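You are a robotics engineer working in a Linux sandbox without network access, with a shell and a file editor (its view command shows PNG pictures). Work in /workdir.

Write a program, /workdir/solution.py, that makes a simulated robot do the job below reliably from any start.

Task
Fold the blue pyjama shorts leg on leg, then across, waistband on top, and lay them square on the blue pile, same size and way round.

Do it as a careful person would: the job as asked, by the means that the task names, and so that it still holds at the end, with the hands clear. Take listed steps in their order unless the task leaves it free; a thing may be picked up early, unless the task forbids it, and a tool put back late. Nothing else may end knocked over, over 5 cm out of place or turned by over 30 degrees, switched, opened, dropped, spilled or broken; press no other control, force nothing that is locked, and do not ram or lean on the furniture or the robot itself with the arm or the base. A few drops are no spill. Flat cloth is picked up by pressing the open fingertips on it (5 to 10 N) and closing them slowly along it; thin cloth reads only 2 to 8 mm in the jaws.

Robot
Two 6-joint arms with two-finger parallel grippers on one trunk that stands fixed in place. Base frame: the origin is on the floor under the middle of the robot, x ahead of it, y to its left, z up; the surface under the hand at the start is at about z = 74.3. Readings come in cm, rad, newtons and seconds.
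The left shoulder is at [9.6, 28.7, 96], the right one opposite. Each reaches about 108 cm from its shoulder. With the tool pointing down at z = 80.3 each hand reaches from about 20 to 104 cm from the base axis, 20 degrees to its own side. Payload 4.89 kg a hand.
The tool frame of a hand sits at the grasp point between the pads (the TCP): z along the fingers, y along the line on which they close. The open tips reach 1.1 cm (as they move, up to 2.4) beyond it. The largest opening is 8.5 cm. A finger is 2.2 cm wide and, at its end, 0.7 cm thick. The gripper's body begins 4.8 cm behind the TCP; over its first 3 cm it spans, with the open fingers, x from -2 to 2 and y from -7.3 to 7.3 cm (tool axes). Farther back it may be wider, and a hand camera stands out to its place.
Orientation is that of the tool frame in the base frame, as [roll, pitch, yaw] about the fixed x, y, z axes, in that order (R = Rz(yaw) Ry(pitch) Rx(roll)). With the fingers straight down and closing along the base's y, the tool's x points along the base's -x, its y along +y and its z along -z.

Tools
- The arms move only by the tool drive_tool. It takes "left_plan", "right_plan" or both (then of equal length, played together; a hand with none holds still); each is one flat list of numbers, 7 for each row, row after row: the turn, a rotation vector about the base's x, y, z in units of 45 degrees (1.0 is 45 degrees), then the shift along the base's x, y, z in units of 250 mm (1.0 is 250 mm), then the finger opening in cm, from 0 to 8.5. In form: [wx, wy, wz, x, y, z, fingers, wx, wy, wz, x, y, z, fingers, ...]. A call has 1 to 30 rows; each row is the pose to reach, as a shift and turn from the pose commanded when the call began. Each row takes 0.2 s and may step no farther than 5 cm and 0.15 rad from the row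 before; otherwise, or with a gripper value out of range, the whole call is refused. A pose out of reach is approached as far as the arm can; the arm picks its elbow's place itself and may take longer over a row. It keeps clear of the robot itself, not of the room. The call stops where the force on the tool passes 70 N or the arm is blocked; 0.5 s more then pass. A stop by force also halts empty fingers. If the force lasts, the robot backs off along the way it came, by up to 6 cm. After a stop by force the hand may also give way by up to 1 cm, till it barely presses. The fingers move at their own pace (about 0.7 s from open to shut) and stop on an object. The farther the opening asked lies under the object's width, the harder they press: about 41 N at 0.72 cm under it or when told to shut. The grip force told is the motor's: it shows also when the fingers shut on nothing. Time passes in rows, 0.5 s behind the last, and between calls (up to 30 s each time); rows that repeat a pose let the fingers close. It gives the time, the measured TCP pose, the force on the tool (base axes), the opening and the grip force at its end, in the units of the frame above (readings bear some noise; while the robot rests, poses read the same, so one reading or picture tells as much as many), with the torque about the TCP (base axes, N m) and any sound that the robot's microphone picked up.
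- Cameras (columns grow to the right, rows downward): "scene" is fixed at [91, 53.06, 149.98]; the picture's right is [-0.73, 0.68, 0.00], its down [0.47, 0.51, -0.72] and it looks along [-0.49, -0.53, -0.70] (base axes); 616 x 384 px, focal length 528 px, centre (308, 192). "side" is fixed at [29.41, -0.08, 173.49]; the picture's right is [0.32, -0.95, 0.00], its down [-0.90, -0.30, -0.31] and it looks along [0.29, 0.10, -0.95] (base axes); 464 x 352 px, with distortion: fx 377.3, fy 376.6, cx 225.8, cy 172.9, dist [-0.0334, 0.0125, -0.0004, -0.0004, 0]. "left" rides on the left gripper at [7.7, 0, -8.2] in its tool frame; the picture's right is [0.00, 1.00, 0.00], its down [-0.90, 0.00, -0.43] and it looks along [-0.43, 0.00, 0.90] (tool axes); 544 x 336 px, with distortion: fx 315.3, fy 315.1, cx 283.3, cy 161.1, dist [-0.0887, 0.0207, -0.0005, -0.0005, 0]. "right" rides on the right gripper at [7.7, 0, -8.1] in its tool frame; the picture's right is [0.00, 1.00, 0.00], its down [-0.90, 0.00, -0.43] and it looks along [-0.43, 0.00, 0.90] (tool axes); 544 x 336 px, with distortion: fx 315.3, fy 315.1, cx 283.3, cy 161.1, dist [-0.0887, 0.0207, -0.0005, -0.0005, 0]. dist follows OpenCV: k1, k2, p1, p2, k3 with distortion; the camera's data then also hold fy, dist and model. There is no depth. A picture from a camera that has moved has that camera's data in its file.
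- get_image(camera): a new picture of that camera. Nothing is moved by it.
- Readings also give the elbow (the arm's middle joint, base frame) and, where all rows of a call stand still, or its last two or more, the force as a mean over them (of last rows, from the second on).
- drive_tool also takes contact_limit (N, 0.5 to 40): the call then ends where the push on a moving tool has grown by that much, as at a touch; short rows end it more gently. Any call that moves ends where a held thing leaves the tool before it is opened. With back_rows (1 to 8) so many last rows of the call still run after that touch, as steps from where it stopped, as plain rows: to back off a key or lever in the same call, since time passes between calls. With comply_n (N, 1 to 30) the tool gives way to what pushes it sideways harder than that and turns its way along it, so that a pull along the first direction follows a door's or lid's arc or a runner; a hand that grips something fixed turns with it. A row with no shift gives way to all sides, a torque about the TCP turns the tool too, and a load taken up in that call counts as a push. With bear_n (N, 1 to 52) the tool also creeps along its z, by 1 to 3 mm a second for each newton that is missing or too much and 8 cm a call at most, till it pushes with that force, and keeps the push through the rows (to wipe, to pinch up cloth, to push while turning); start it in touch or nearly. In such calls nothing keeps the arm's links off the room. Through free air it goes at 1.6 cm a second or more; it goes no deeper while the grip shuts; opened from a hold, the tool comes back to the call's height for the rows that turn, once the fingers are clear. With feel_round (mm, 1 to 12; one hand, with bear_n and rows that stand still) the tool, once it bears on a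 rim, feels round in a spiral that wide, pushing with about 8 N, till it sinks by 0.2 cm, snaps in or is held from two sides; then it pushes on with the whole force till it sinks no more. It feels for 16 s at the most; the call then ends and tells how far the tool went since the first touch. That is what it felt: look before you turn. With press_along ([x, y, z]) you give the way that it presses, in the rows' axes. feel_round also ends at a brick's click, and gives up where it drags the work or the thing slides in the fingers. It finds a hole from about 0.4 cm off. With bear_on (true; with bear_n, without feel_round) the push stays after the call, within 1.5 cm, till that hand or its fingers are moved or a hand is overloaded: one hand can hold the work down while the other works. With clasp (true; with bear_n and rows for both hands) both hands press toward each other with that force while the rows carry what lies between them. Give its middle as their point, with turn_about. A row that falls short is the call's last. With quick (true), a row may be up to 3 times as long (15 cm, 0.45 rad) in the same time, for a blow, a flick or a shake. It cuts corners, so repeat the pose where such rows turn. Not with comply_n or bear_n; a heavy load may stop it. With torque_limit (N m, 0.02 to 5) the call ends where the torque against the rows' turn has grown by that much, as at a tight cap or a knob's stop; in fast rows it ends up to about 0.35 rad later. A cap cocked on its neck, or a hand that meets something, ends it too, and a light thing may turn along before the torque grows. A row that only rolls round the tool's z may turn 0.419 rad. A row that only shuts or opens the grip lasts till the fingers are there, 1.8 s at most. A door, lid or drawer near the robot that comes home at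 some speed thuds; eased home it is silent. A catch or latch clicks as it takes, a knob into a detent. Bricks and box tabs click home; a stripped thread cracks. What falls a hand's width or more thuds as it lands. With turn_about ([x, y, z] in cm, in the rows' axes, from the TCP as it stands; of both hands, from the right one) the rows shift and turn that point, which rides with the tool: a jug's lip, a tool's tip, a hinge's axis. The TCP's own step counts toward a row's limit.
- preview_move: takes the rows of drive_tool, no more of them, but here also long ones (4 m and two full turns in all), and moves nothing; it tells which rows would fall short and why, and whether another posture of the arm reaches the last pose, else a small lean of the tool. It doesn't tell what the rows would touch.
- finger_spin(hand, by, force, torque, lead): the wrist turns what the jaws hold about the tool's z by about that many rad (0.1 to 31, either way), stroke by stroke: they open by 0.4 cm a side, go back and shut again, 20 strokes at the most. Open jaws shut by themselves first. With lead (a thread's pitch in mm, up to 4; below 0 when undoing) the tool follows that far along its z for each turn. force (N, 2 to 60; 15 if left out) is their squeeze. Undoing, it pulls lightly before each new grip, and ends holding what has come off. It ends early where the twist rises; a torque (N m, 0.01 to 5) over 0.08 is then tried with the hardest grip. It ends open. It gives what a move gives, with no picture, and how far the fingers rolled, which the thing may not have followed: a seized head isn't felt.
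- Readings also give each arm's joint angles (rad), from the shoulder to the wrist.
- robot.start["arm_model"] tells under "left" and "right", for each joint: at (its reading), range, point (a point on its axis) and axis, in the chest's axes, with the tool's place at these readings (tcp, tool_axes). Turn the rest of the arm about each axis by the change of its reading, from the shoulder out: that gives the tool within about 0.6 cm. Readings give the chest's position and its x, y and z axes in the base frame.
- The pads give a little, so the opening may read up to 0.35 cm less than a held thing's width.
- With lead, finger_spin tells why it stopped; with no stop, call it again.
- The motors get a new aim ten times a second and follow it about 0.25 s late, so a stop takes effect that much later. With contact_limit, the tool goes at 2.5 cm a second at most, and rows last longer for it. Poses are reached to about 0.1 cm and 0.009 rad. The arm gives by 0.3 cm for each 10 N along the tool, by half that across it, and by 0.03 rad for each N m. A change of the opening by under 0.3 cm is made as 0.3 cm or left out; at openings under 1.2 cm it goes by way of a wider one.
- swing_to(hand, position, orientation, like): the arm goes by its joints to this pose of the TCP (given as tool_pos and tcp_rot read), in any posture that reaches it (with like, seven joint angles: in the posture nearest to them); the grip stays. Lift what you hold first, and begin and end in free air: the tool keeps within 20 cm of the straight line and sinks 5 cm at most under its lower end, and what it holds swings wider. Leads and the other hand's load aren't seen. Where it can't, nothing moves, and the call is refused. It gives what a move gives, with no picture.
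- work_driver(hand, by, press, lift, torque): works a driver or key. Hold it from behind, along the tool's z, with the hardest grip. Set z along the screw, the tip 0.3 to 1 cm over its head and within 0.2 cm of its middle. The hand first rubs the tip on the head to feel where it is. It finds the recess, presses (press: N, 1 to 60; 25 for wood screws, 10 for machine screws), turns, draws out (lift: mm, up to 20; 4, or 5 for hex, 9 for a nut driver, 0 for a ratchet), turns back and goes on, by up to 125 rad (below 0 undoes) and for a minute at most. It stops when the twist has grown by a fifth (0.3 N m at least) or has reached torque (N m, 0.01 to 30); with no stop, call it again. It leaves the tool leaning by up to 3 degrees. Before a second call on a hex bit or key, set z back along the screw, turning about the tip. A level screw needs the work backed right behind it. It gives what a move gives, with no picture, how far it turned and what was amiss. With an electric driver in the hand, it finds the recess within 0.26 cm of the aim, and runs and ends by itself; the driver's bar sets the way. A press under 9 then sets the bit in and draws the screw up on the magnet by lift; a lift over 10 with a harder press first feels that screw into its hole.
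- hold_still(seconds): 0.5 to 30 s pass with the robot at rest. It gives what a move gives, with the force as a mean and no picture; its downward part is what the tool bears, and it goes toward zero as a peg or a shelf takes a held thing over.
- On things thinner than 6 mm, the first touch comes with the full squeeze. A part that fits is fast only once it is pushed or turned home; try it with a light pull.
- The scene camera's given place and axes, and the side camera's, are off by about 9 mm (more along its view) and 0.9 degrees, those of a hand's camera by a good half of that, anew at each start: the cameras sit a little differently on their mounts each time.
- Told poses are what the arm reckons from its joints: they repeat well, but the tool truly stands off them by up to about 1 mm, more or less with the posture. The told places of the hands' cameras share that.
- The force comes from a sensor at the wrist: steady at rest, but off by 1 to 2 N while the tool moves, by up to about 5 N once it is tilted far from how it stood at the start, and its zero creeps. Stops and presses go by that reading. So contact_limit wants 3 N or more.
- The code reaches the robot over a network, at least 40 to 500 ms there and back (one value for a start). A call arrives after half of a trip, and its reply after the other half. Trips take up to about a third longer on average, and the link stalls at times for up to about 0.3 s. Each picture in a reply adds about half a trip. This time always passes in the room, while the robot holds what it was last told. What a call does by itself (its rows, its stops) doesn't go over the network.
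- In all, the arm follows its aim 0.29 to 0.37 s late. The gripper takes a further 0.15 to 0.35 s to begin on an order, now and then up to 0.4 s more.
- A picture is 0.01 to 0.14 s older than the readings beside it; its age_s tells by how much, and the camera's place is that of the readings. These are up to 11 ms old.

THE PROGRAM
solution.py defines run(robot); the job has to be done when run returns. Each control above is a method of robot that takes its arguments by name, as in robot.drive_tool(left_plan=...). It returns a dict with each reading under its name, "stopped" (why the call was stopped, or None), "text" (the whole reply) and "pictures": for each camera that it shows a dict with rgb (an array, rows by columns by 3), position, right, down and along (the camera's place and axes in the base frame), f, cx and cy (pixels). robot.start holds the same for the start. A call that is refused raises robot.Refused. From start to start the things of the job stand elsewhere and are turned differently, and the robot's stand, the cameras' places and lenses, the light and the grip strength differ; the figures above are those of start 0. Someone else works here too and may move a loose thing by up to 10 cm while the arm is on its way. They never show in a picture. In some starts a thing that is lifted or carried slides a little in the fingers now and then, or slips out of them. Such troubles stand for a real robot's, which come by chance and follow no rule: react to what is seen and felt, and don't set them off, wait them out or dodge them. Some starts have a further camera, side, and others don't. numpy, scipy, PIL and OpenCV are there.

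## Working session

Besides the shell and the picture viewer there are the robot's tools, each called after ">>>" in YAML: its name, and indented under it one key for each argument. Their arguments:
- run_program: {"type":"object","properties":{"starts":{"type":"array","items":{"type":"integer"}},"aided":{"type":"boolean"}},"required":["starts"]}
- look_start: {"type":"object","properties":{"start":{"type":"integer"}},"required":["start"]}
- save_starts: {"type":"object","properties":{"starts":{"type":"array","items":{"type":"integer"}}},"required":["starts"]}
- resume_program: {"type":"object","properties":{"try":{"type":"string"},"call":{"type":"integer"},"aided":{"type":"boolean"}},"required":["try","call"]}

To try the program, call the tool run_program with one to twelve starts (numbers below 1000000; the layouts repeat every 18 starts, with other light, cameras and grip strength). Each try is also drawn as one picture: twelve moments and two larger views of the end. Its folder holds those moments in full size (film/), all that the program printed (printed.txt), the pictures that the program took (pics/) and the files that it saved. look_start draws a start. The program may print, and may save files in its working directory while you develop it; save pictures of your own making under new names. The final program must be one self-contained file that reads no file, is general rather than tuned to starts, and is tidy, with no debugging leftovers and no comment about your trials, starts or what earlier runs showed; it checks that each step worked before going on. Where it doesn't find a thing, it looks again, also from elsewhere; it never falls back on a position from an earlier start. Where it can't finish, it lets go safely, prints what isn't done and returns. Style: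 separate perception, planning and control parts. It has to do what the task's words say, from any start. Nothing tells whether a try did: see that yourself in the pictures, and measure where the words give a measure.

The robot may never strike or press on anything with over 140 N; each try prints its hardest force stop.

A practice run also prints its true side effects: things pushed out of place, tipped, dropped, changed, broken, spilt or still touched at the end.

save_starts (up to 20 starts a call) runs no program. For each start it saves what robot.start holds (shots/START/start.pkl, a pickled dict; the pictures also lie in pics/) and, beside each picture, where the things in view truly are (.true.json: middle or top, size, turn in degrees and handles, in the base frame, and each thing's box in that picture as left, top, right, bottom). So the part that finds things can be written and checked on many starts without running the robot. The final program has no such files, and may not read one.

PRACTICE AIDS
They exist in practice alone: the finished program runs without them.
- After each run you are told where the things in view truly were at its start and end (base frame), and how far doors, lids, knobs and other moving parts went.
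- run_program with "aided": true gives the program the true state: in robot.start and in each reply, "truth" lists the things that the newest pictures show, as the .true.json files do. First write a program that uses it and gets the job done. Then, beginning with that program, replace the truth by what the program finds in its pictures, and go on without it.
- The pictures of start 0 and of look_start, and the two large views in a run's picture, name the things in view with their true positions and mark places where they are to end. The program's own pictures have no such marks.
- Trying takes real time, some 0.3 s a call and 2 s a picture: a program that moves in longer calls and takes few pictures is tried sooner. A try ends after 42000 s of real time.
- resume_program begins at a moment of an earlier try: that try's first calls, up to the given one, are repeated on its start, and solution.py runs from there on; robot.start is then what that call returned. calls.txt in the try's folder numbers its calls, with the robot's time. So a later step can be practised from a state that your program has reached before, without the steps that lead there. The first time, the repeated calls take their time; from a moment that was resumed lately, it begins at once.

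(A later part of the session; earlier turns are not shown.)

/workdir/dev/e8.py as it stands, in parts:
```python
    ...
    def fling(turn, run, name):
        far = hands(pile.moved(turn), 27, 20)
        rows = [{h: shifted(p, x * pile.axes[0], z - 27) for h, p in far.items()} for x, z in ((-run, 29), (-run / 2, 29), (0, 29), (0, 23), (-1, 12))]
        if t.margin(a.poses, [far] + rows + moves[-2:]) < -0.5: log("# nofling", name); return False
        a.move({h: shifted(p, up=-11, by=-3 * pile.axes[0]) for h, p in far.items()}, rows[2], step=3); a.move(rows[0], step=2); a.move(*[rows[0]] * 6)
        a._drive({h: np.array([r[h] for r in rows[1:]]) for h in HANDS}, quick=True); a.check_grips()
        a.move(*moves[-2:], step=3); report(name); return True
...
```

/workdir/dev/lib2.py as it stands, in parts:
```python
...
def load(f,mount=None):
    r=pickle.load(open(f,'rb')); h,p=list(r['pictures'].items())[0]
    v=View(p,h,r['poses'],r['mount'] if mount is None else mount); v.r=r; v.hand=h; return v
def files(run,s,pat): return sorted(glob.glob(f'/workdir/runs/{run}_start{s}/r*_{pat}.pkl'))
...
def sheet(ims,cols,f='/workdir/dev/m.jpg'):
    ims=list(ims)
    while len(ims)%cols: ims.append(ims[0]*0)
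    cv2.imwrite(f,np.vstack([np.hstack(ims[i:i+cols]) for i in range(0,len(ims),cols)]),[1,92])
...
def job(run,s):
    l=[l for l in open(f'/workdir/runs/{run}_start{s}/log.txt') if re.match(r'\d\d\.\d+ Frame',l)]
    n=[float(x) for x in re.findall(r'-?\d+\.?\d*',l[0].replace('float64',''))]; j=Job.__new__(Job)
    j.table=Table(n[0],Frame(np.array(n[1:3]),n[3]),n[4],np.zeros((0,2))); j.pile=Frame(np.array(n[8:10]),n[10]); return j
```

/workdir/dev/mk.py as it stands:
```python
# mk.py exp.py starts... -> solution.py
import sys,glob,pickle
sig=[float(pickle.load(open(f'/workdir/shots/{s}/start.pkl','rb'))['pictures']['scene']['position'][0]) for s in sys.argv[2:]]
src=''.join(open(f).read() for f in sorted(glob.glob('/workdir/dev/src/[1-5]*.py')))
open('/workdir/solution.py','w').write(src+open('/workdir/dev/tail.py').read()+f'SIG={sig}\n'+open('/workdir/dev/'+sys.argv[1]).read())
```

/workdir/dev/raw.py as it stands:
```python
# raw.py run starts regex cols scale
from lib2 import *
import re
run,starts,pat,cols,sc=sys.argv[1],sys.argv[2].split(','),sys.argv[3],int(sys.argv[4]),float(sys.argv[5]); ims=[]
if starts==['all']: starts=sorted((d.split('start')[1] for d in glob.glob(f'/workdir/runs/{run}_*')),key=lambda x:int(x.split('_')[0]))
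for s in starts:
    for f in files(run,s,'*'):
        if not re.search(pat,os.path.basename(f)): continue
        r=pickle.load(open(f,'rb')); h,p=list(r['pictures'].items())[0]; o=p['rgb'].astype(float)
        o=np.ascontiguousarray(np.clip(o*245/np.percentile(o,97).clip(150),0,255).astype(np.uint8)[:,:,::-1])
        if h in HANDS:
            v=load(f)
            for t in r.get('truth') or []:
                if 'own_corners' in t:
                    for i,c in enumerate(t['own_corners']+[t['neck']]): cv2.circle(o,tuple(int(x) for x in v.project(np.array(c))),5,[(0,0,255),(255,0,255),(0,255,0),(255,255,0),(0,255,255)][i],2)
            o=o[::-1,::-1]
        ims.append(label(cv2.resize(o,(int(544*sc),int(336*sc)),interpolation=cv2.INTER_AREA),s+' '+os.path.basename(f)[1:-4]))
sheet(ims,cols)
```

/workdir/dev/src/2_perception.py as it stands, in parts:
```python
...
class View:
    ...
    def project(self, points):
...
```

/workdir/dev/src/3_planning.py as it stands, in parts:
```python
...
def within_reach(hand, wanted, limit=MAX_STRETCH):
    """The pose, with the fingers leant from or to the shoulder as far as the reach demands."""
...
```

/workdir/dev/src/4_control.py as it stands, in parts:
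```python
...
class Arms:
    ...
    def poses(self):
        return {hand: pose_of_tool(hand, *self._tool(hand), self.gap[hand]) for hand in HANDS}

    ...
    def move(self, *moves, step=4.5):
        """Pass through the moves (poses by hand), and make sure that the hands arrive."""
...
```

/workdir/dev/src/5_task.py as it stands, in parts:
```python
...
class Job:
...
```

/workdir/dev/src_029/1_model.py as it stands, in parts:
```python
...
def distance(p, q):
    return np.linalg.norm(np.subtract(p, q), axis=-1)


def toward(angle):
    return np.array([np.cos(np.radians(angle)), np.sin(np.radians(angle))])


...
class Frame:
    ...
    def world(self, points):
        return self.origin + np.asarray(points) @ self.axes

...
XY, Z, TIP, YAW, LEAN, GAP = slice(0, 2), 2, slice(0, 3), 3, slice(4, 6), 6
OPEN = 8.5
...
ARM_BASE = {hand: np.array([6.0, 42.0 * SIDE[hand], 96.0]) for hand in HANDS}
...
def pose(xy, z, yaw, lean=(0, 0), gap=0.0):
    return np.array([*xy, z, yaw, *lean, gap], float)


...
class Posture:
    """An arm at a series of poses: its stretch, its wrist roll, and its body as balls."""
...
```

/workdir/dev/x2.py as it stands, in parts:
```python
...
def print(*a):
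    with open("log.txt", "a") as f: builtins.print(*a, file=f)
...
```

View /workdir/dev/m.jpg

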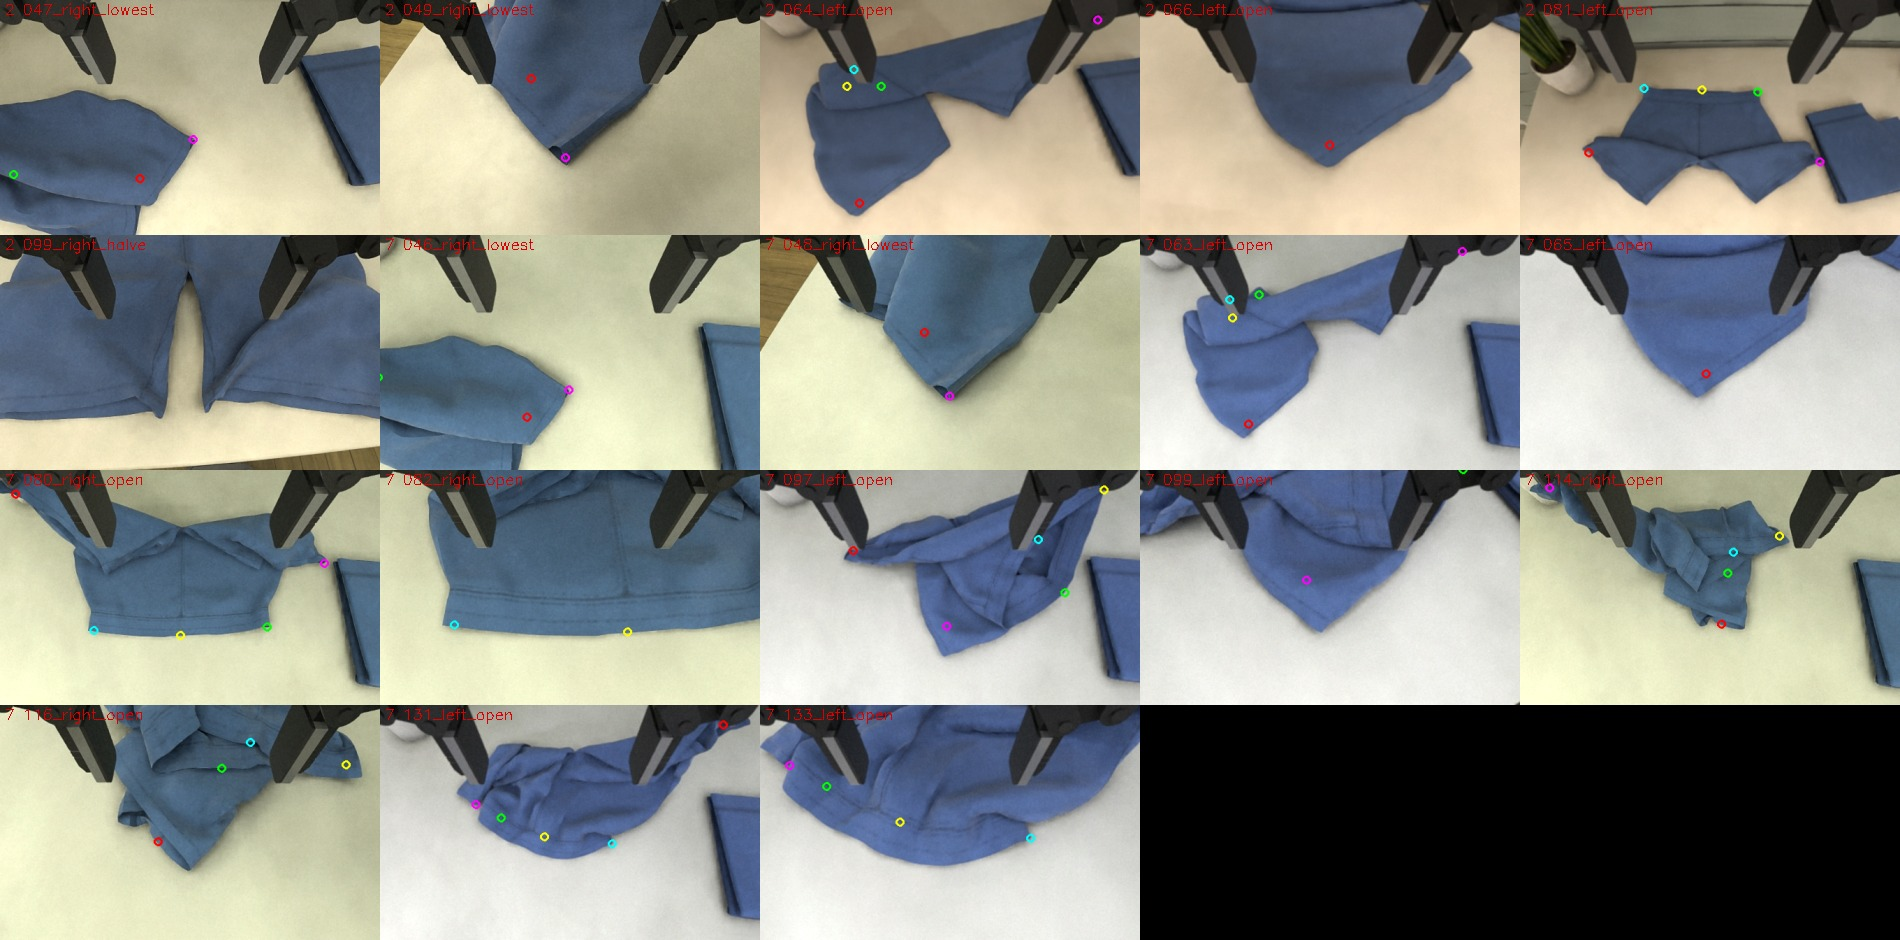

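```bash
cd /workdir/dev && cp -r src src_030 && cat > e15.py <<'E'
V = {}
def go(spy):
    j = spy.job = Job(spy); a = j.arms
    a.move({"right": pose((55, -60), 110, 0, gap=OPEN), "left": pose((65, 20), 110, 0, gap=0)})
    way = toward(-40)
    for r in (104, 108, 109, 110, 110.5, 111, 112):
        p = within_reach("left", pose(ARM_BASE["left"][XY] + r * way, 101, -8, 40 * toward(-20)), 80.5)
        try: a.move({"left": p})
        except Setback as e: builtins.print(e)
        q = a.poses["left"]
        builtins.print(r, p, Posture("left", p).stretch, "->", distance(q[XY], ARM_BASE["left"][XY]).round(1), q, Posture("left", q).stretch, a.reading["left_joint angles"], a.reading["t"], a.reading["stopped"])
    builtins.print(a.reading["text"][:600])
E
python mk.py e15.py 17; cat why.py dry.py; python - <<'E'
import json,glob
for s in [15,33,51,69,87]+list(range(18)):
    T={}
    for f in glob.glob(f'/workdir/shots/{s}/**/*.true.json',recursive=True):
        d=json.load(open(f)); d=d if isinstance(d,list) else d.get('things',d)
        for t in d:
            if 'folded' in str(t.get('name')): T[round(t['centre'][2],1)]=(t['centre'],t['yaw'])
    print(s,T[max(T)] if T else None)
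E
```

```text
import dry
from dry import *
import lib2
N=sum([[n]*k for n,k in (('upper',9),('elbow',4),('fore',9),('w1',4),('w2',4),('tool',5),('knuck',4),('cam',2))],[])
old=Table.choose
def choose(s,start,options):
    options=list(options)
    try: return old(s,start,options)
    except Setback:
        moves=max(options,key=lambda m:s.margin(start,m))
        rows=interpolate(start,[{**start,**moves[0]},*moves[1:]],6); l,r=[Posture(h,rows[h]) for h in HANDS]
        ap=distance(l.balls[:,:,None],r.balls[:,None])-l.radii[:,None]-r.radii; i,a,b=np.unravel_index(ap.argmin(),ap.shape)
        print('   margin',round(s.margin(start,moves),1),'apart',ap.min((1,2)).round(),N[a],N[b],'stretch',l.stretch.max().round(1),r.stretch.max().round(1),'roll',abs(l.roll).max().round(),abs(r.roll).max().round(),'low',[round((x.balls[...,2]-x.radii).min()-s.z,1) for x in (l,r)]); print('     ',*moves[-1].values())
        raise
Table.choose=choose
exec(open('dry.py').read().split("if __name__=='__main__':")[1].replace('\n  ','\n'))
# kinematic dry run: fake robot + fake perception, on measured layouts
from lib2 import *
import builtins,inspect; builtins.log=lambda *a: None
LAY={0:((27.1,-6.3),-3.5,(93.8,65.6),(71.8,-14.6),-14.5),1:((28.7,-10.8),-3,(94.9,60.4),(77.8,-22),-22.4),2:((24.9,-23.9),1,(85.5,54.8),(68.3,-22),12),4:((53.3,-10.5),-2,(116.3,65.6),(90.6,-11.6),15.4),6:((43.6,-28),-2,(106.6,46.3),(84.3,-29.3),12.8),7:((25.6,-11.6),-5.5,(95.4,61.5),(60.6,-16.2),-8.3),12:((51.9,-18),5,(105.3,60.3),(93,-14.7),5.2),13:((23.5,-16.4),-0.5,(86,62.6),(60.4,-16.8),7),14:((30.7,-21.3),6,(84.3,59.1),(67.7,-17.5),29.7),15:((37.1,-20.9),1.5,(97,61.3),(73.4,-19.6),15.7),16:((40.2,13.9),-2.5,(104.3,86),(87.6,5.8),-13.8),17:((49.7,-20.2),-5.5,(117.7,53),(95.7,-26.9),-8.4)}
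class FA(Arms):
    def __init__(s): s.P={'left':pose((55,30),105,0,gap=8.5),'right':pose((55,-30),105,0,gap=8.5)}; s.holding=set(); s.t=0; s.taut=0; s.robot=s; s.gap={}
    def get_image(s,**k): pass
    def drive_tool(s,**k):
        for h in k: s.P[h[:-5]][GAP]=0
    poses=property(lambda s:{h:p.copy() for h,p in s.P.items()})
    def _drive(s,rows,**k):
        n=len(next(iter(rows.values()))); m=s.T.margin(s.P,[{h:r[i] for h,r in rows.items()} for i in range(n)])
        if m<-.3: print("  MARGIN",round(m,1),s.tag,[f.function for f in inspect.stack(0)[1:4]],n)
        for h,r in rows.items():
            t,a=tool_frame(np.vstack([s.P[h],r])); assert distance(t[1:],t[:-1]).max()<5+10*bool(k.get('quick')) and Rotation.from_matrix(a[1:]@a[:-1].transpose(0,2,1)).magnitude().max()<.15
            s.P[h]=pose_of_tool(h,*tool_frame(r[-1]),r[-1,GAP])
        s.t+=len(r)*.2+.7
    def thickness(s,h): return .4
    def look(s,h): s.t+=.4
    def push(s,h): return max(0,(74.3-s.P[h][Z])/.03)
    def feel(s,m):
        for h in m: s.P[h][Z]=74.3
    def tighten(s,longest,slack):
        l,r=s.P.values(); w=unit(l[XY]-r[XY]); d=min(longest,s.taut.pop(0))-s.span
        s.move({h:shifted(p,SIDE[h]*w*d/2) for h,p in s.P.items()},step=.5)
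def setup(n):
    o,hd,pl,pc,yaw=LAY[n]; j=Job.__new__(Job); j.arms=FA(); j.pile=Frame(np.array(pc),yaw); f=Frame(np.array(o),hd)
    j.table=Table(74,f,71,pickle.load(open('lay.pkl','rb'))[n][1]); j.Q=[]; j.arms.T=j.table
    j.near=f.moved(np.clip(37-f.origin[0],3,12),34)
    while distance(j.near.world((2,18)),ARM_BASE["right"][XY])>96 and f.local(j.near.origin)[1]>22.5: j.near=j.near.moved(0,-1)
    class P:
        whole=True
        def corner(s,outward,near=None): return Corner(near if near is not None else j.near.world(j.Q.pop(0)),wrap(outward+180),90)
    j.S=[]; j.shorts_in=lambda *a:(j.S.pop(0) or P)() if j.S else P()
    return j,f
def patch(fr,poly,mirror=True):
    poly=np.array(poly,float)
    if mirror: poly=np.vstack([poly,poly[::-1]*(1,-1)])
    G=grid((-60,-40),(5,40),.2); m=np.zeros(G.shape[:2],np.uint8); cv2.fillPoly(m,[np.int32((poly+(60,40))[:,::-1]/.2)],1)
    return Patch(fr.world(G[m>0]),fr.world(trace(poly)),True)
TENT=[(0,19),(-4,19),(-17,31),(-35,14),(-21,0)]
LAYS = [("A", ((31, 23, 4, 50, 0), (31, 19, 4, 50, 0), (22, 13, 4, 50, 0), (19, 5, 4, 50, 0), (23, 2, 8, 50, 0))),
        ("B", ((31, 21, 1.5, 50, 0), (32, 15, 1.5, 50, 0), (23, 10, 1.5, 50, 0), (20, 5, 3, 50, 0), (23, 2, 8, 50, 0))),
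        ("C", ((31, 21, 1.5, 95, -20), (32, 15, 1.5, 95, -20), (23, 10, 1.5, 95, -20), (20, 5, 3, 95, -20), (23, 2, 8, 80, -20))),
        ("D", ((33, 21, 1.5, 80, 0), (33, 17, 1.5, 80, 0), (17, 9, 1.5, 80, 0), (17, 5, 3, 80, 0), (23, 2, 8, 70, 0)))]
if __name__=='__main__':
  for n in (map(int,sys.argv[1:]) if sys.argv[1:] else LAY):
    exec(open('hook.py').read()); builtins.V=dict(hook=hook,k=1,drag=38,tail=((28, 9, 2.5), (26, 5.5, 2.5), (32, 4.5, 4)),waist=(5,7,10),skew=6,cross=(1.5,8.5,14))
    j,f=setup(n); a=j.arms; out=[]; builtins.log=lambda *x: out.append(x[1]) if x[0] in('# ahead','# nofling') else None
    try:
        t0=time.time(); st=place_open_lay(j.table,j.pile); out+=[f.local(st.world((-57,0))),round(st.heading-f.heading),round(time.time()-t0,1)]
        a.tag='lowest'; j.Q=[(16,-3)]; j.take_heap(Patch(f.world([[20,24]]),None,True)); j.take_lowest()
        a.tag='open'; a.taut=[42,64,38]; j.Q=[(3,8)]; w=st.moved(-8); j.S=[None,None,lambda:patch(w,TENT)]; r=j.lay_open()
        e=max(-47,1-f.local(w.origin)[0])
        a.tag='join'; j.S=[None,None,lambda:patch(w,[(0,19),(-4,19),(-25,27),(e,25),(e,0)])]; r=j.join_legs(*r)
        a.tag='halve'; j.S=[lambda:patch(w.moved(47+e),[(0,0),(0,-18),(-4,-18),(-27,-24),(-47,-24.7),(-47,0)],False)]; r=j.halve(*r)
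        a.tag='cross'; j.fold_on_pile(*r); a.tag='letgo'; j.let_go(); print(n,'ok',round(a.t),*out)
    except Setback as e:
        import traceback; print(n,a.tag,e,*out,[t.line[:60] for t in traceback.extract_tb(e.__traceback__)][1:3])
15 ([64.6, -38.2, 76.7], -74.0)
33 ([64.6, -38.2, 76.7], -74.0)
51 ([64.6, -38.2, 76.7], -74.0)
69 ([64.6, -38.2, 76.7], -74.0)
87 ([64.6, -38.2, 76.7], -74.0)
0 ([54.9, -26.2, 76.7], -105.0)
1 ([59.5, -31.2, 76.9], -112.0)
2 ([58.6, -39.9, 75.7], -78.0)
3 ([67.3, -39.3, 76.3], -88.0)
4 ([81.9, -30.1, 76.4], -74.0)
5 ([67.3, -33.5, 75.8], -79.0)
6 ([74.6, -47.4, 75.5], -77.0)
7 ([45.2, -29.6, 76.9], -98.0)
8 ([76.3, -35.8, 76.5], -78.0)
9 ([71.1, -30.6, 75.5], -79.0)
10 ([58.7, -32.2, 75.9], -102.0)
11 ([73.5, -29.9, 76.1], -89.0)
12 ([81.1, -31.4, 76.0], -84.0)
13 ([49.0, -33.8, 75.6], -83.0)
14 ([63.7, -37.6, 76.4], -60.0)
15 ([64.6, -38.2, 76.7], -74.0)
16 ([70.8, -6.0, 76.0], -104.0)
17 ([80.2, -40.3, 76.6], -98.0)
```

>>> run_program:
  starts: [17]
  aided: true

```text
start 17: the program ran to its end; ended at 12 s after 8 calls; force stops 0; side effects: none; picture: runs/031_start17/film.png
truly, at the start (base frame, cm): blue pyjama shorts middle [74.1, 1.3, 76.8], its own corners (two of the hem, then the upper outer ends) [[78.1, 8.3, 74.3], [75.7, -9.2, 74.3], [73.8, 2.4, 76.2], [76.9, 2.9, 76.9]], the middle of its top edge [79.3, 7.6, 76.6], 21% lying open; folded pyjama shorts middle [80.2, -40.3, 76.6], turned -98.0 degrees; folded pyjama shorts middle [78.2, -39.8, 74.9], turned -101.0 degrees
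truly, at the end (base frame, cm): blue pyjama shorts middle [74.1, 1.3, 76.8], its own corners (two of the hem, then the upper outer ends) [[78.1, 8.3, 74.3], [75.7, -9.2, 74.3], [73.8, 2.4, 76.2], [76.9, 2.9, 76.9]], the middle of its top edge [79.3, 7.6, 76.6], 21% lying open; folded pyjama shorts middle [80.2, -40.3, 76.6], turned -98.0 degrees; folded pyjama shorts middle [78.2, -39.8, 74.9], turned -101.0 degrees
104 [ 85.67 -24.85 101.    -8.    40.65 -16.25   0.  ] [80.28] -> 103.9 [ 85.6  -24.81 100.99  -8.05  40.55 -16.05   0.  ] [80.27] [0.609, 1.173, 0.0, 0.374, 2.293, 1.731, 0.407] 5.6 None
108 [ 88.73 -27.42 101.    -8.    52.91 -26.54   0.  ] [80.38] -> 108.1 [ 88.77 -27.49 101.08  -8.    53.17 -26.55   0.  ] [80.45] [0.604, 1.278, 0.0, 0.353, 2.662, 1.693, 0.396] 6.9 None
109 [ 89.5  -28.06 101.    -8.    59.04 -31.68   0.  ] [80.46] -> 109.0 [ 89.53 -28.07 100.96  -7.98  58.99 -31.59   0.  ] [80.49] [0.599, 1.326, 0.0, 0.347, 2.84, 1.669, 0.394] 8.1 None
110 [ 90.26 -28.71 101.    -8.    63.63 -35.54   0.  ] [81.25] -> 110.0 [ 90.24 -28.68 101.08  -7.78  63.78 -35.53   0.  ] [81.22] [0.597, 1.424, 0.0, 0.223, 2.92, 1.655, 0.398] 9.0 None
110.5 [ 90.65 -29.03 101.    -8.    63.63 -35.54   0.  ] [81.75] -> 110.4 [ 90.63 -28.93 100.95  -7.89  63.79 -35.68   0.  ] [81.66] [0.597, 1.497, 0.0, 0.072, 2.845, 1.653, 0.398] 9.9 None
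111 [ 91.03 -29.35 101.    -8.    63.63 -35.54   0.  ] [82.25] -> 110.5 [ 90.6  -29.01 100.86  -8.41  63.53 -35.75   0.  ] [81.68] [0.595, 1.51, 0.0, 0.045, 2.827, 1.649, 0.391] 10.9 None
the left hand fell short (None)
112 [ 91.8  -29.99 101.    -8.    63.63 -35.54   0.  ] [83.26] -> 110.5 [ 90.6  -29.01 100.94  -8.41  63.55 -35.84   0.  ] [81.68] [0.595, 1.511, 0.0, 0.044, 2.827, 1.649, 0.391] 12.0 None
t: 12.0
left_tool_pos: [88.63, -27.9, 101.63]
left_tcp_rot: [-2.278, 1.103, -2.736]
left_contact_force: [-1.5, -0.3, 0.0]
left_wrist_torque: [0.06, -0.07, 0.09]
left_opening: 0.0
left_gripper_force: 58.9
left_joint angles: [0.595, 1.511, 0.0, 0.044, 2.827, 1.649, 0.391]
left_elbow: [40.7, 17.6, 98.48]
left hand out of reach, approached as far as the arm can: row 1 (row 1: joint 3 at its end (1 is at the shoulder); short by 1.6 cm and 0.0 rad)
right_tool_pos: [54.96, -59.98, 111.04]
right_tcp_rot: [-3.141, 0.0, -3.142]
right_contact_force: [0.4, -0.2, 0.4]
right_wrist_torque: [0.04, 0.05, 0.0]
```

```bash
cd /workdir/runs && grep -l "left the tool" */log.txt | while read f; do echo $f $(grep "left the tool" $f | cut -c1-250 | head -3); done | cut -c1-420; ls -d 0*_start* | wc -l; sed -n '/--- 42/,/--- 56/p' 030_start1/text.txt | grep -E "^---|left_opening|left_gripper|left_contact|sound|thud|slid" | paste -sd' ' | cut -c1-1500
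```

```text
006_start159/log.txt [lifted] t=179.5 real=2223 stop=stopped in row 3 (left hand): the held thing left the tool; the commanded pose is now the measured one pics=[]
006_start87/log.txt [taut] t=123.7 real=1660 stop=stopped in row 4 (right hand): the held thing left the tool; the commanded pose is now the measured one pics=[]
009_start16/log.txt 55 t=101 apex1:put_down/move n=10 | l [49.6 67.86 82.35] F[0.5 1. 2.3] w0.28 g73.2 STOP stopped in row 10 (right hand): the held thing left the tool; the comm
010_start17/log.txt 58 t=96 spread:spread/put_down/release/move n=5 | l [94.73 31.65 88.85] F[ 0.3 0.3 -0.3] w4.0 g0.0 STOP stopped in row 5 (left hand): the held thing left the tool; the comman
011_start1/log.txt 128 t=252 cross:fold_on_pile/move n=30 | l [56.8 15.24 87.72] F[-1.7 0. -1.9] w0.49 g59.8 | r [39.72 16.57 87.64] F[ 0.3 -0.3 0.3] w0.0 g72.1 STOP stopped in row 4 (right hand): the held thing left the tool; the comma
011_start12/log.txt 129 t=233 cross:fold_on_pile/pinch n=6 | l [72.5 12.96 76.41] F[-0.3 -0.1 0. ] w4.99 g2.5 | r [56.95 10.98 76.68] F[-0.1 1.1 0.9] w1.63 g0.4 STOP stopped in row 6 (right hand): the held thing left the tool; the comma
025_start0/log.txt 55 t=85 open:lay_open/hold_wide/move n=12 | l [ 48.28 51.09 104.84] F[ 1.2 -0.4 -2.2] w0.39 g40.7 | r [45.4 15.97 93.84] F[-0.4 0.1 -0.8] w0.0 g27.4 STOP stopped in row 5 (right hand): the held thing left the tool; the comma
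030_start1/log.txt 55 t=105 open:lay_open/hold_wide/move n=16 | l [ 44.47 44.52 113.43] F[0.1 0.2 0.2] w0.0 g44.1 | r [ 44.37 8.54 106.96] F[ 0.4 0.4 -0.6] w0.19 g91.0 STOP stopped in row 10 (left hand): the held thing left the tool; the comma
030_start2/log.txt 106 t=230 halve:halve/pinch/move n=1 | r [32.73 12.26 79.94] F[ 0.3 0.4 -1. ] w0.0 g0.0 STOP stopped in row 1 (right hand): the held thing left the tool; the comma
127
--- 42 left_contact_force: [0.0, -0.5, 3.3] left_opening: 0.68 left_gripper_force: 25.3 --- 43 left_contact_force: [-0.3, 0.0, -2.5] left_opening: 0.65 left_gripper_force: 23.4 --- 44 left_contact_force: [-0.3, -0.5, -0.1] left_opening: 0.65 left_gripper_force: 21.9 --- 45 left_contact_force: [-0.5, -0.1, -0.3] left_opening: 0.65 left_gripper_force: 22.0 --- 47 left_contact_force: [-0.3, -0.1, -0.4] left_opening: 0.65 left_gripper_force: 22.1 --- 49 left_contact_force: [-0.5, -0.2, -0.2] left_opening: 0.65 left_gripper_force: 21.8 --- 50 left_contact_force: [-0.3, -0.1, -0.4] left_opening: 0.65 left_gripper_force: 22.1 --- 51 left_contact_force: [-0.6, -0.1, -0.4] left_opening: 0.65 left_gripper_force: 22.0 --- 52 left_contact_force: [-0.4, -0.4, -0.3] left_opening: 0.65 left_gripper_force: 22.2 --- 53 left_contact_force: [-0.1, -0.5, -0.2] left_opening: 0.65 left_gripper_force: 21.4 --- 54 left_contact_force: [-0.1, 0.0, -0.2] left_opening: 0.65 left_gripper_force: 21.8 --- 55 left_contact_force: [0.1, 0.2, 0.2] left_opening: 0.0 left_gripper_force: 44.1
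```

```bash
cd /workdir/runs && grep -h "tighten/feel" 029_*/log.txt 030_*/log.txt | sed -E 's/ \[[^F]*\] F/ F/g; s/:[a-z_/]*//' | cut -c1-130 | awk 'NR%1==0' | head -70
```

```text
56 t=88 open n=30 | l F[ 1.  -2.3 -1.9] w0.39 g40.4 | r F[-0.2  2.2 -0.8] w0.28 g6.3 STOP stopped in row 7 (left hand): the force 
73 t=124 open n=22 | l F[ 1.3 -2.3 -1.1] w0.32 g40.6 | r F[-0.2  2.4 -1.3] w0.28 g5.8 STOP stopped in row 19 (left hand): the forc
57 t=109 open n=30 | l F[-0.3 -2.6 -1. ] w0.41 g23.0 | r F[ 0.1  2.1 -0.8] w0.27 g17.2 STOP stopped in row 8 (right hand): the for
74 t=144 open n=21 | l F[-1.  -2.9 -0.8] w0.32 g90.1 | r F[ 0.6  2.5 -1. ] w0.27 g16.9 STOP stopped in row 21 (right hand): the fo
55 t=100 open n=27 | l F[ 0.4 -2.2 -1.6] w0.21 g30.3 | r F[-0.2  2.9 -0.8] w0.28 g11.7 STOP stopped in row 6 (left hand): the forc
71 t=134 open n=22 | l F[ 0.3 -2.6 -1.3] w0.32 g85.5 | r F[-0.2  2.6 -1.4] w0.28 g11.0 STOP stopped in row 21 (left hand): the for
102 t=194 halve n=7 | l F[ 0.1  0.2 -1.2] w0.39 g85.8 | r F[ 0.6 -0.1 -2.7] w0.37 g85.6 STOP stopped in row 4 (right hand): the fo
59 t=90 open n=30 | l F[ 1.3 -1.6 -1.3] w0.59 g5.9 | r F[ 0.4  1.  -0.6] w0.2 g52.8 STOP stopped in row 7 (right hand): the force 
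76 t=122 open n=21 | l F[ 0.9 -1.6 -0.5] w0.31 g54.0 | r F[-0.6  2.1 -2.1] w0.2 g53.7 STOP stopped in row 19 (right hand): the for
100 t=163 open n=14 | l F[ 0.4 -2.4 -0.4] w0.43 g34.9 | r F[ 0.7  3.1 -1.1] w0.59 g40.4 STOP stopped in row 9 (left hand): the for
58 t=86 open n=29 | l F[ 0.3 -2.8 -1.6] w0.19 g34.1 | r F[-0.5  2.3 -0.9] w0.28 g34.8 STOP stopped in row 7 (right hand): the forc
75 t=116 open n=22 | l F[ 0.  -2.6 -1.6] w0.84 g27.8 | r F[ 0.3  1.6 -1. ] w0.28 g34.7 STOP stopped in row 20 (left hand): the for
58 t=87 open n=28 | l F[ 0.6 -2.5 -1.3] w0.23 g49.4 | r F[ 0.4  2.9 -0.5] w0.4 g19.0 STOP stopped in row 6 (left hand): the force 
74 t=116 open n=24 | l F[ 0.3 -2.1 -0.9] w0.32 g55.5 | r F[ 0.5  2.6 -1.7] w0.36 g18.4 STOP stopped in row 22 (right hand): the fo
97 t=163 open n=14 | l F[ 0.4 -2.7 -1. ] w0.4 g55.6 | r F[ 0.4  2.7 -1.2] w0.36 g56.2 STOP stopped in row 8 (right hand): the forc
61 t=114 open n=30 | l F[-0.2 -1.7 -1.5] w0.28 g73.8 | r F[ 0.   1.8 -0.6] w0.24 g73.6 STOP stopped in row 7 (left hand): the forc
78 t=155 open n=21 | l F[-0.2 -1.9 -1. ] w0.32 g73.3 | r F[ 0.   2.8 -1.1] w0.28 g74.3 STOP stopped in row 21 (left hand): the for
119 t=251 halve n=8 | l F[-11.8  -2.8   0.7] w0.36 g74.1 | r F[10.6  1.7 -2.6] w0.44 g74.0 STOP stopped in row 2 (right hand): the
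59 t=91 open n=29 | l F[ 0.4 -2.2 -2. ] w0.16 g75.6 | r F[-0.5  3.1 -0.7] w0.32 g75.8 STOP stopped in row 6 (right hand): the forc
76 t=120 open n=22 | l F[ 0.6 -1.7 -1.4] w0.32 g75.7 | r F[ 0.2  2.6 -0.6] w0.32 g75.8 STOP stopped in row 21 (right hand): the fo
58 t=108 open n=30 | l F[ 0.4 -2.4 -1.7] w0.36 g72.4 | r F[-0.5  1.9 -0.7] w0.29 g72.2 STOP stopped in row 8 (left hand): the forc
75 t=144 open n=20 | l F[ 0.1 -1.8 -1.3] w0.19 g72.4 | r F[ 0.   1.3 -1.3] w0.29 g72.6 STOP stopped in row 18 (right hand): the fo
56 t=87 open n=30 | l F[-0.1 -1.9 -1.9] w0.29 g94.5 | r F[-0.1  1.3 -0.5] w0.23 g94.9 STOP stopped in row 8 (left hand): the force
73 t=119 open n=17 | l F[ 0.6 -2.3 -1.2] w0.21 g95.3 | r F[-0.1  2.  -1.2] w0.23 g94.9 STOP stopped in row 17 (left hand): the for
102 t=174 halve n=6 | l F[-1.1 -1.1 -1.4] w0.6 g55.1 | r F[ 4.4 -0.3 -2.5] w0.57 g63.0 STOP stopped in row 3 (left hand): the forc
59 t=90 open n=28 | l F[ 0.2 -2.9 -2.2] w0.17 g83.7 | r F[ 0.6  2.9 -1. ] w0.2 g83.9 STOP stopped in row 8 (left hand): the force 
76 t=120 open n=19 | l F[ 0.1 -2.3 -0.8] w0.32 g83.6 | r F[ 0.8  2.1 -1.7] w0.2 g83.3 STOP stopped in row 19 (right hand): the for
99 t=170 open n=15 | l F[ 0.4 -2.3 -1.6] w0.49 g15.5 | r F[ 0.2  2.4 -1.5] w0.32 g83.4 STOP stopped in row 11 (right hand): the fo
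57 t=102 open n=30 | l F[ 0.2 -2.4 -1.5] w0.3 g67.6 | r F[ 0.   2.  -1.6] w0.18 g67.4 STOP stopped in row 8 (left hand): the force
74 t=140 open n=21 | l F[-0.6 -2.3 -0.9] w0.37 g67.6 | r F[-1.1  2.1 -1.4] w0.18 g67.6 STOP stopped in row 18 (right hand): the fo
57 t=91 open n=30 | l F[ 1.5 -1.5 -2.2] w0.28 g41.1 | r F[-0.5  1.7 -0.9] w0.23 g41.0 STOP stopped in row 6 (left hand): the force
75 t=128 open n=21 | l F[ 0.6 -2.4 -1.4] w0.39 g40.3 | r F[-0.3  2.9 -1.4] w0.23 g40.7 STOP stopped in row 19 (left hand): the for
56 t=98 open n=27 | l F[ 0.  -1.9 -1.5] w0.16 g85.6 | r F[-0.1  3.1 -1. ] w0.32 g85.5 STOP stopped in row 5 (left hand): the force
73 t=136 open n=21 | l F[ 0.6 -2.2 -1.1] w0.32 g30.2 | r F[-1.1  3.2 -1.7] w0.32 g85.6 STOP stopped in row 21 (right hand): the fo
56 t=90 open n=30 | l F[ 0.9 -2.4 -1.2] w0.35 g54.3 | r F[-0.7  2.8  0. ] w0.27 g21.9 STOP stopped in row 8 (right hand): the forc
73 t=125 open n=20 | l F[ 0.6 -1.  -0.3] w0.27 g6.2 | r F[-0.5  0.6 -1.9] w0.27 g20.7 STOP stopped in row 14 (right hand): the for
109 t=197 halve n=6 | l F[-1.   0.1  0.4] w0.47 g53.9 | r F[ 2.6 -0.2 -2.8] w0.35 g54.0 STOP stopped in row 4 (left hand): the for
59 t=95 open n=29 | l F[ 0.3 -2.  -1.5] w0.19 g32.6 | r F[-0.3  1.6 -1. ] w0.4 g8.0 STOP stopped in row 6 (right hand): the force 
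76 t=126 open n=21 | l F[ 0.1 -2.5 -1.2] w0.37 g35.3 | r F[-0.4  1.7 -1.6] w0.4 g8.2 STOP stopped in row 19 (right hand): the forc
112 t=198 halve n=6 | l F[-1.8 -0.6 -1.3] w0.53 g34.7 | r F[ 1.6  1.4 -2.1] w0.37 g34.6 STOP stopped in row 5 (left hand): the for
56 t=83 open n=28 | l F[ 0.6 -1.7 -1.5] w0.2 g49.2 | r F[ 0.2  1.2 -0.7] w0.32 g55.6 STOP stopped in row 6 (right hand): the force
72 t=113 open n=21 | l F[ 0.4 -1.7 -0.6] w0.36 g55.4 | r F[ 1.1  2.1 -1.8] w0.32 g55.7 STOP stopped in row 18 (right hand): the fo
58 t=113 open n=30 | l F[ 0.1 -2.2 -1.4] w0.4 g74.0 | r F[-0.3  2.2 -0.9] w0.32 g12.8 STOP stopped in row 7 (left hand): the force
75 t=150 open n=21 | l F[ 0.2 -2.8 -0.8] w0.32 g73.6 | r F[-0.1  2.5 -1.2] w0.32 g12.9 STOP stopped in row 18 (left hand): the for
110 t=235 halve n=7 | l F[-2.5  0.   0. ] w0.6 g9.2 | r F[ 1.3 -1.  -1.4] w0.32 g24.7 STOP stopped in row 3 (left hand): the force
57 t=90 open n=28 | l F[ 0.5 -2.  -2. ] w0.16 g76.2 | r F[ 0.   2.3 -0.7] w0.2 g75.5 STOP stopped in row 6 (left hand): the force 
74 t=121 open n=19 | l F[-0.1 -1.5 -1.4] w0.36 g75.9 | r F[ 0.2  2.4 -0.9] w0.2 g75.6 STOP stopped in row 17 (left hand): the forc
108 t=195 halve n=6 | l F[-1.9 -1.3 -1. ] w0.48 g22.2 | r F[ 1.6 -1.7 -1.8] w0.44 g75.5 STOP stopped in row 4 (left hand): the for
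57 t=113 open n=30 | l F[ 0.  -2.  -1.2] w0.48 g14.2 | r F[-0.2  2.  -1.1] w0.24 g72.8 STOP stopped in row 8 (left hand): the forc
73 t=152 open n=19 | l F[-0.2 -2.2 -0.5] w0.19 g72.7 | r F[-0.7  2.4 -1.1] w0.24 g72.9 STOP stopped in row 19 (right hand): the fo
57 t=88 open n=30 | l F[ 0.5 -2.4 -1.8] w0.36 g94.8 | r F[-0.1  1.9 -1. ] w0.21 g94.9 STOP stopped in row 8 (left hand): the force
73 t=119 open n=21 | l F[ 0.3 -2.7 -1.1] w0.21 g94.9 | r F[-0.2  2.3 -1.1] w0.21 g94.4 STOP stopped in row 19 (left hand): the for
107 t=191 halve n=7 | l F[-1.5 -0.9 -1. ] w0.52 g67.6 | r F[ 4.9 -0.6 -1.8] w0.44 g94.1 STOP stopped in row 4 (left hand): the for
61 t=98 open n=29 | l F[ 0.4 -2.8 -1.4] w0.17 g83.5 | r F[-0.2  2.6 -1.3] w0.29 g83.9 STOP stopped in row 6 (right hand): the forc
78 t=135 open n=22 | l F[ 0.4 -3.1 -0.8] w0.32 g83.8 | r F[ 0.3  2.4 -1.6] w0.29 g83.7 STOP stopped in row 21 (right hand): the fo
56 t=103 open n=30 | l F[ 0.1 -1.9 -1.5] w0.33 g67.6 | r F[-0.3  1.1 -1.4] w0.22 g67.7 STOP stopped in row 6 (right hand): the for
73 t=142 open n=22 | l F[-0.1 -0.9 -0.8] w0.3 g23.1 | r F[-0.1  0.4 -2.1] w0.22 g68.1 STOP stopped in row 13 (right hand): the for
90 t=178 open n=30 | l F[-0.4 -2.7 -1. ] w0.33 g25.0 | r F[-0.3  2.4 -1.9] w0.22 g67.7 STOP stopped in row 18 (right hand): the fo
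107 t=215 open n=30 | l F[ 0.  -2.5 -0.6] w0.33 g67.5 | r F[-0.3  2.2 -1.3] w0.22 g67.8 STOP stopped in row 17 (left hand): the fo
124 t=256 open n=29 | l F[-0.4 -2.4 -1.2] w0.33 g68.2 | r F[-0.2  1.  -1.4] w0.41 g8.5 STOP stopped in row 19 (right hand): the fo
```

```bash
cd /workdir/dev
python raw.py 030 4,13,14 'cross|layQ|scene_end' 5 0.7; grep -hE '^(12[2-9]|13[0-3]) ' ../runs/030_start13/log.txt | cut -c1-200
```

```text
122 t=219 cross:fold_on_pile/pinch/press/move n=1 | l [56.78 16.94 74.59] F[ 0.1  1.3 14. ] w8.54 g1.0 
123 t=221 cross:fold_on_pile/pinch n=6 | l [56.77 16.93 75.93] F[ 0.9 -0.1  9.7] w3.04 g5.1 | r [54.28 -6.2  75.97] F[-1.   0.3  4.6] w2.42 g1.4 
124 t=222 cross:fold_on_pile/pinch n=1 | l [56.77 16.92 76.04] F[-0.6  0.1  9.5] w0.62 g43.9 | r [54.3  -6.31 76.05] F[ 1.2 -0.1  4.5] w0.66 g34.2 
127 t=229 cross:fold_on_pile/move n=25 | l [ 63.22 -18.68 104.8 ] F[ 1.3  0.2 -0.2] w0.59 g43.4 | r [ 66.02 -42.75 104.93] F[-0.6  1.4 -3.1] w0.43 g54.2 
128 t=233 cross:fold_on_pile/hook/slow/move n=20 | l [ 36.35 -22.05  80.43] F[2.1 0.5 1.2] w0.59 g43.0 | r [ 39.76 -45.75  80.51] F[ 0.9 -0.4  1.6] w0.43 g53.4 
131 t=235 layQ:fold_on_pile/release/move n=1 | l [ 36.36 -22.04  80.42] F[0.4 0.9 0.8] w2.54 g0.1 | r [ 39.7  -45.75  80.45] F[ 0.1 -0.7  0.3] w2.57 g0.0 
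132 t=237 layQ:fold_on_pile/release/move n=5 | l [ 33.72 -21.96  89.43] F[0.9 1.2 0.4] w2.54 g0.0 | r [ 36.6  -45.72  89.49] F[ 0.1 -0.5 -1.1] w2.57 g0.2 
```

View /workdir/dev/m.jpg

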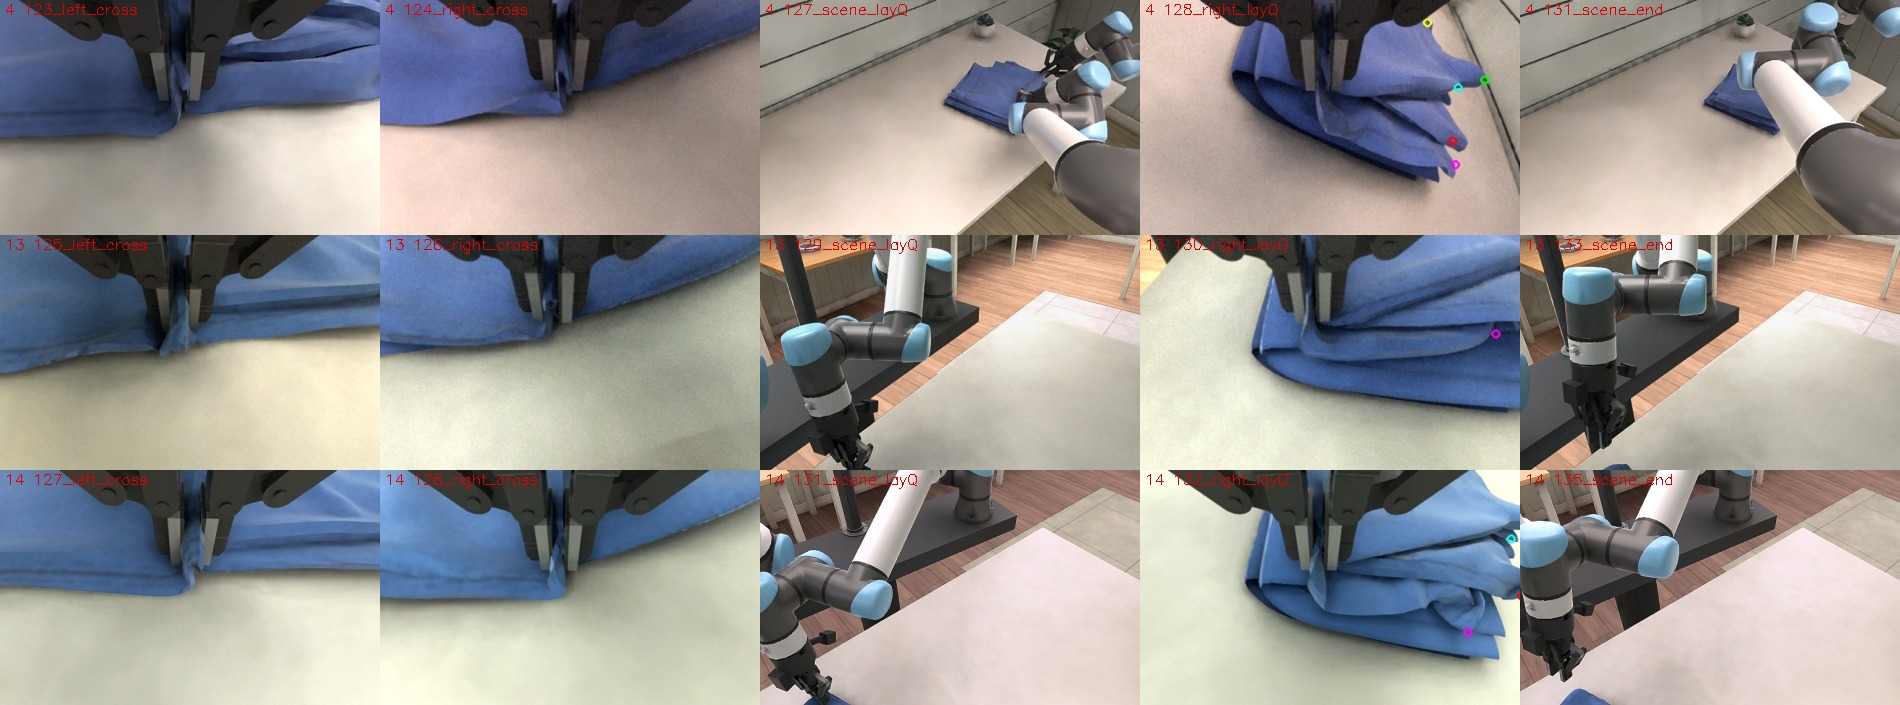

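```bash
cd /workdir/dev && python - <<'E'
from lib2 import *
ims=[]
for s in (4,13,14):
    f=files('030',s,'right_end')[0]; v=load(f); j=job('030',s)
    c=v.project(np.r_[j.pile.world((-5,-10)),j.table.z+4]).astype(int)
    o=v.r['pictures']['right']['rgb'][c[1]-55:c[1]+55,c[0]-100:c[0]+100][::-1,::-1].astype(float).mean(2)
    m=np.median(o); o=np.clip((o/m-0.6)/0.6*255,0,255).astype(np.uint8)
    ims.append(cv2.cvtColor(cv2.resize(o,None,fx=3,fy=3,interpolation=cv2.INTER_CUBIC),cv2.COLOR_GRAY2BGR))
    print([ (t.get('neck'),t.get('top_z')) for t in v.r['truth']])
for s in (4,13,14):
    im=cv2.imread(f'/workdir/runs/030_start{s}/film.png'); print(im.shape); h,w=im.shape[:2]
    ims.append(cv2.resize(im[int(h*.6):,w//2:],(600,330),interpolation=cv2.INTER_AREA))
sheet(ims,3)
E
```

```text
[([89.5, -14.1, 77.9], 82.1), (None, None), (None, None)]
[([59.4, -16.6, 77.6], 80.1), (None, None), (None, None)]
[([67.2, -18.1, 77.8], 80.8), (None, None), (None, None)]
(1000, 1280, 3)
(1000, 1280, 3)
(1000, 1280, 3)
```

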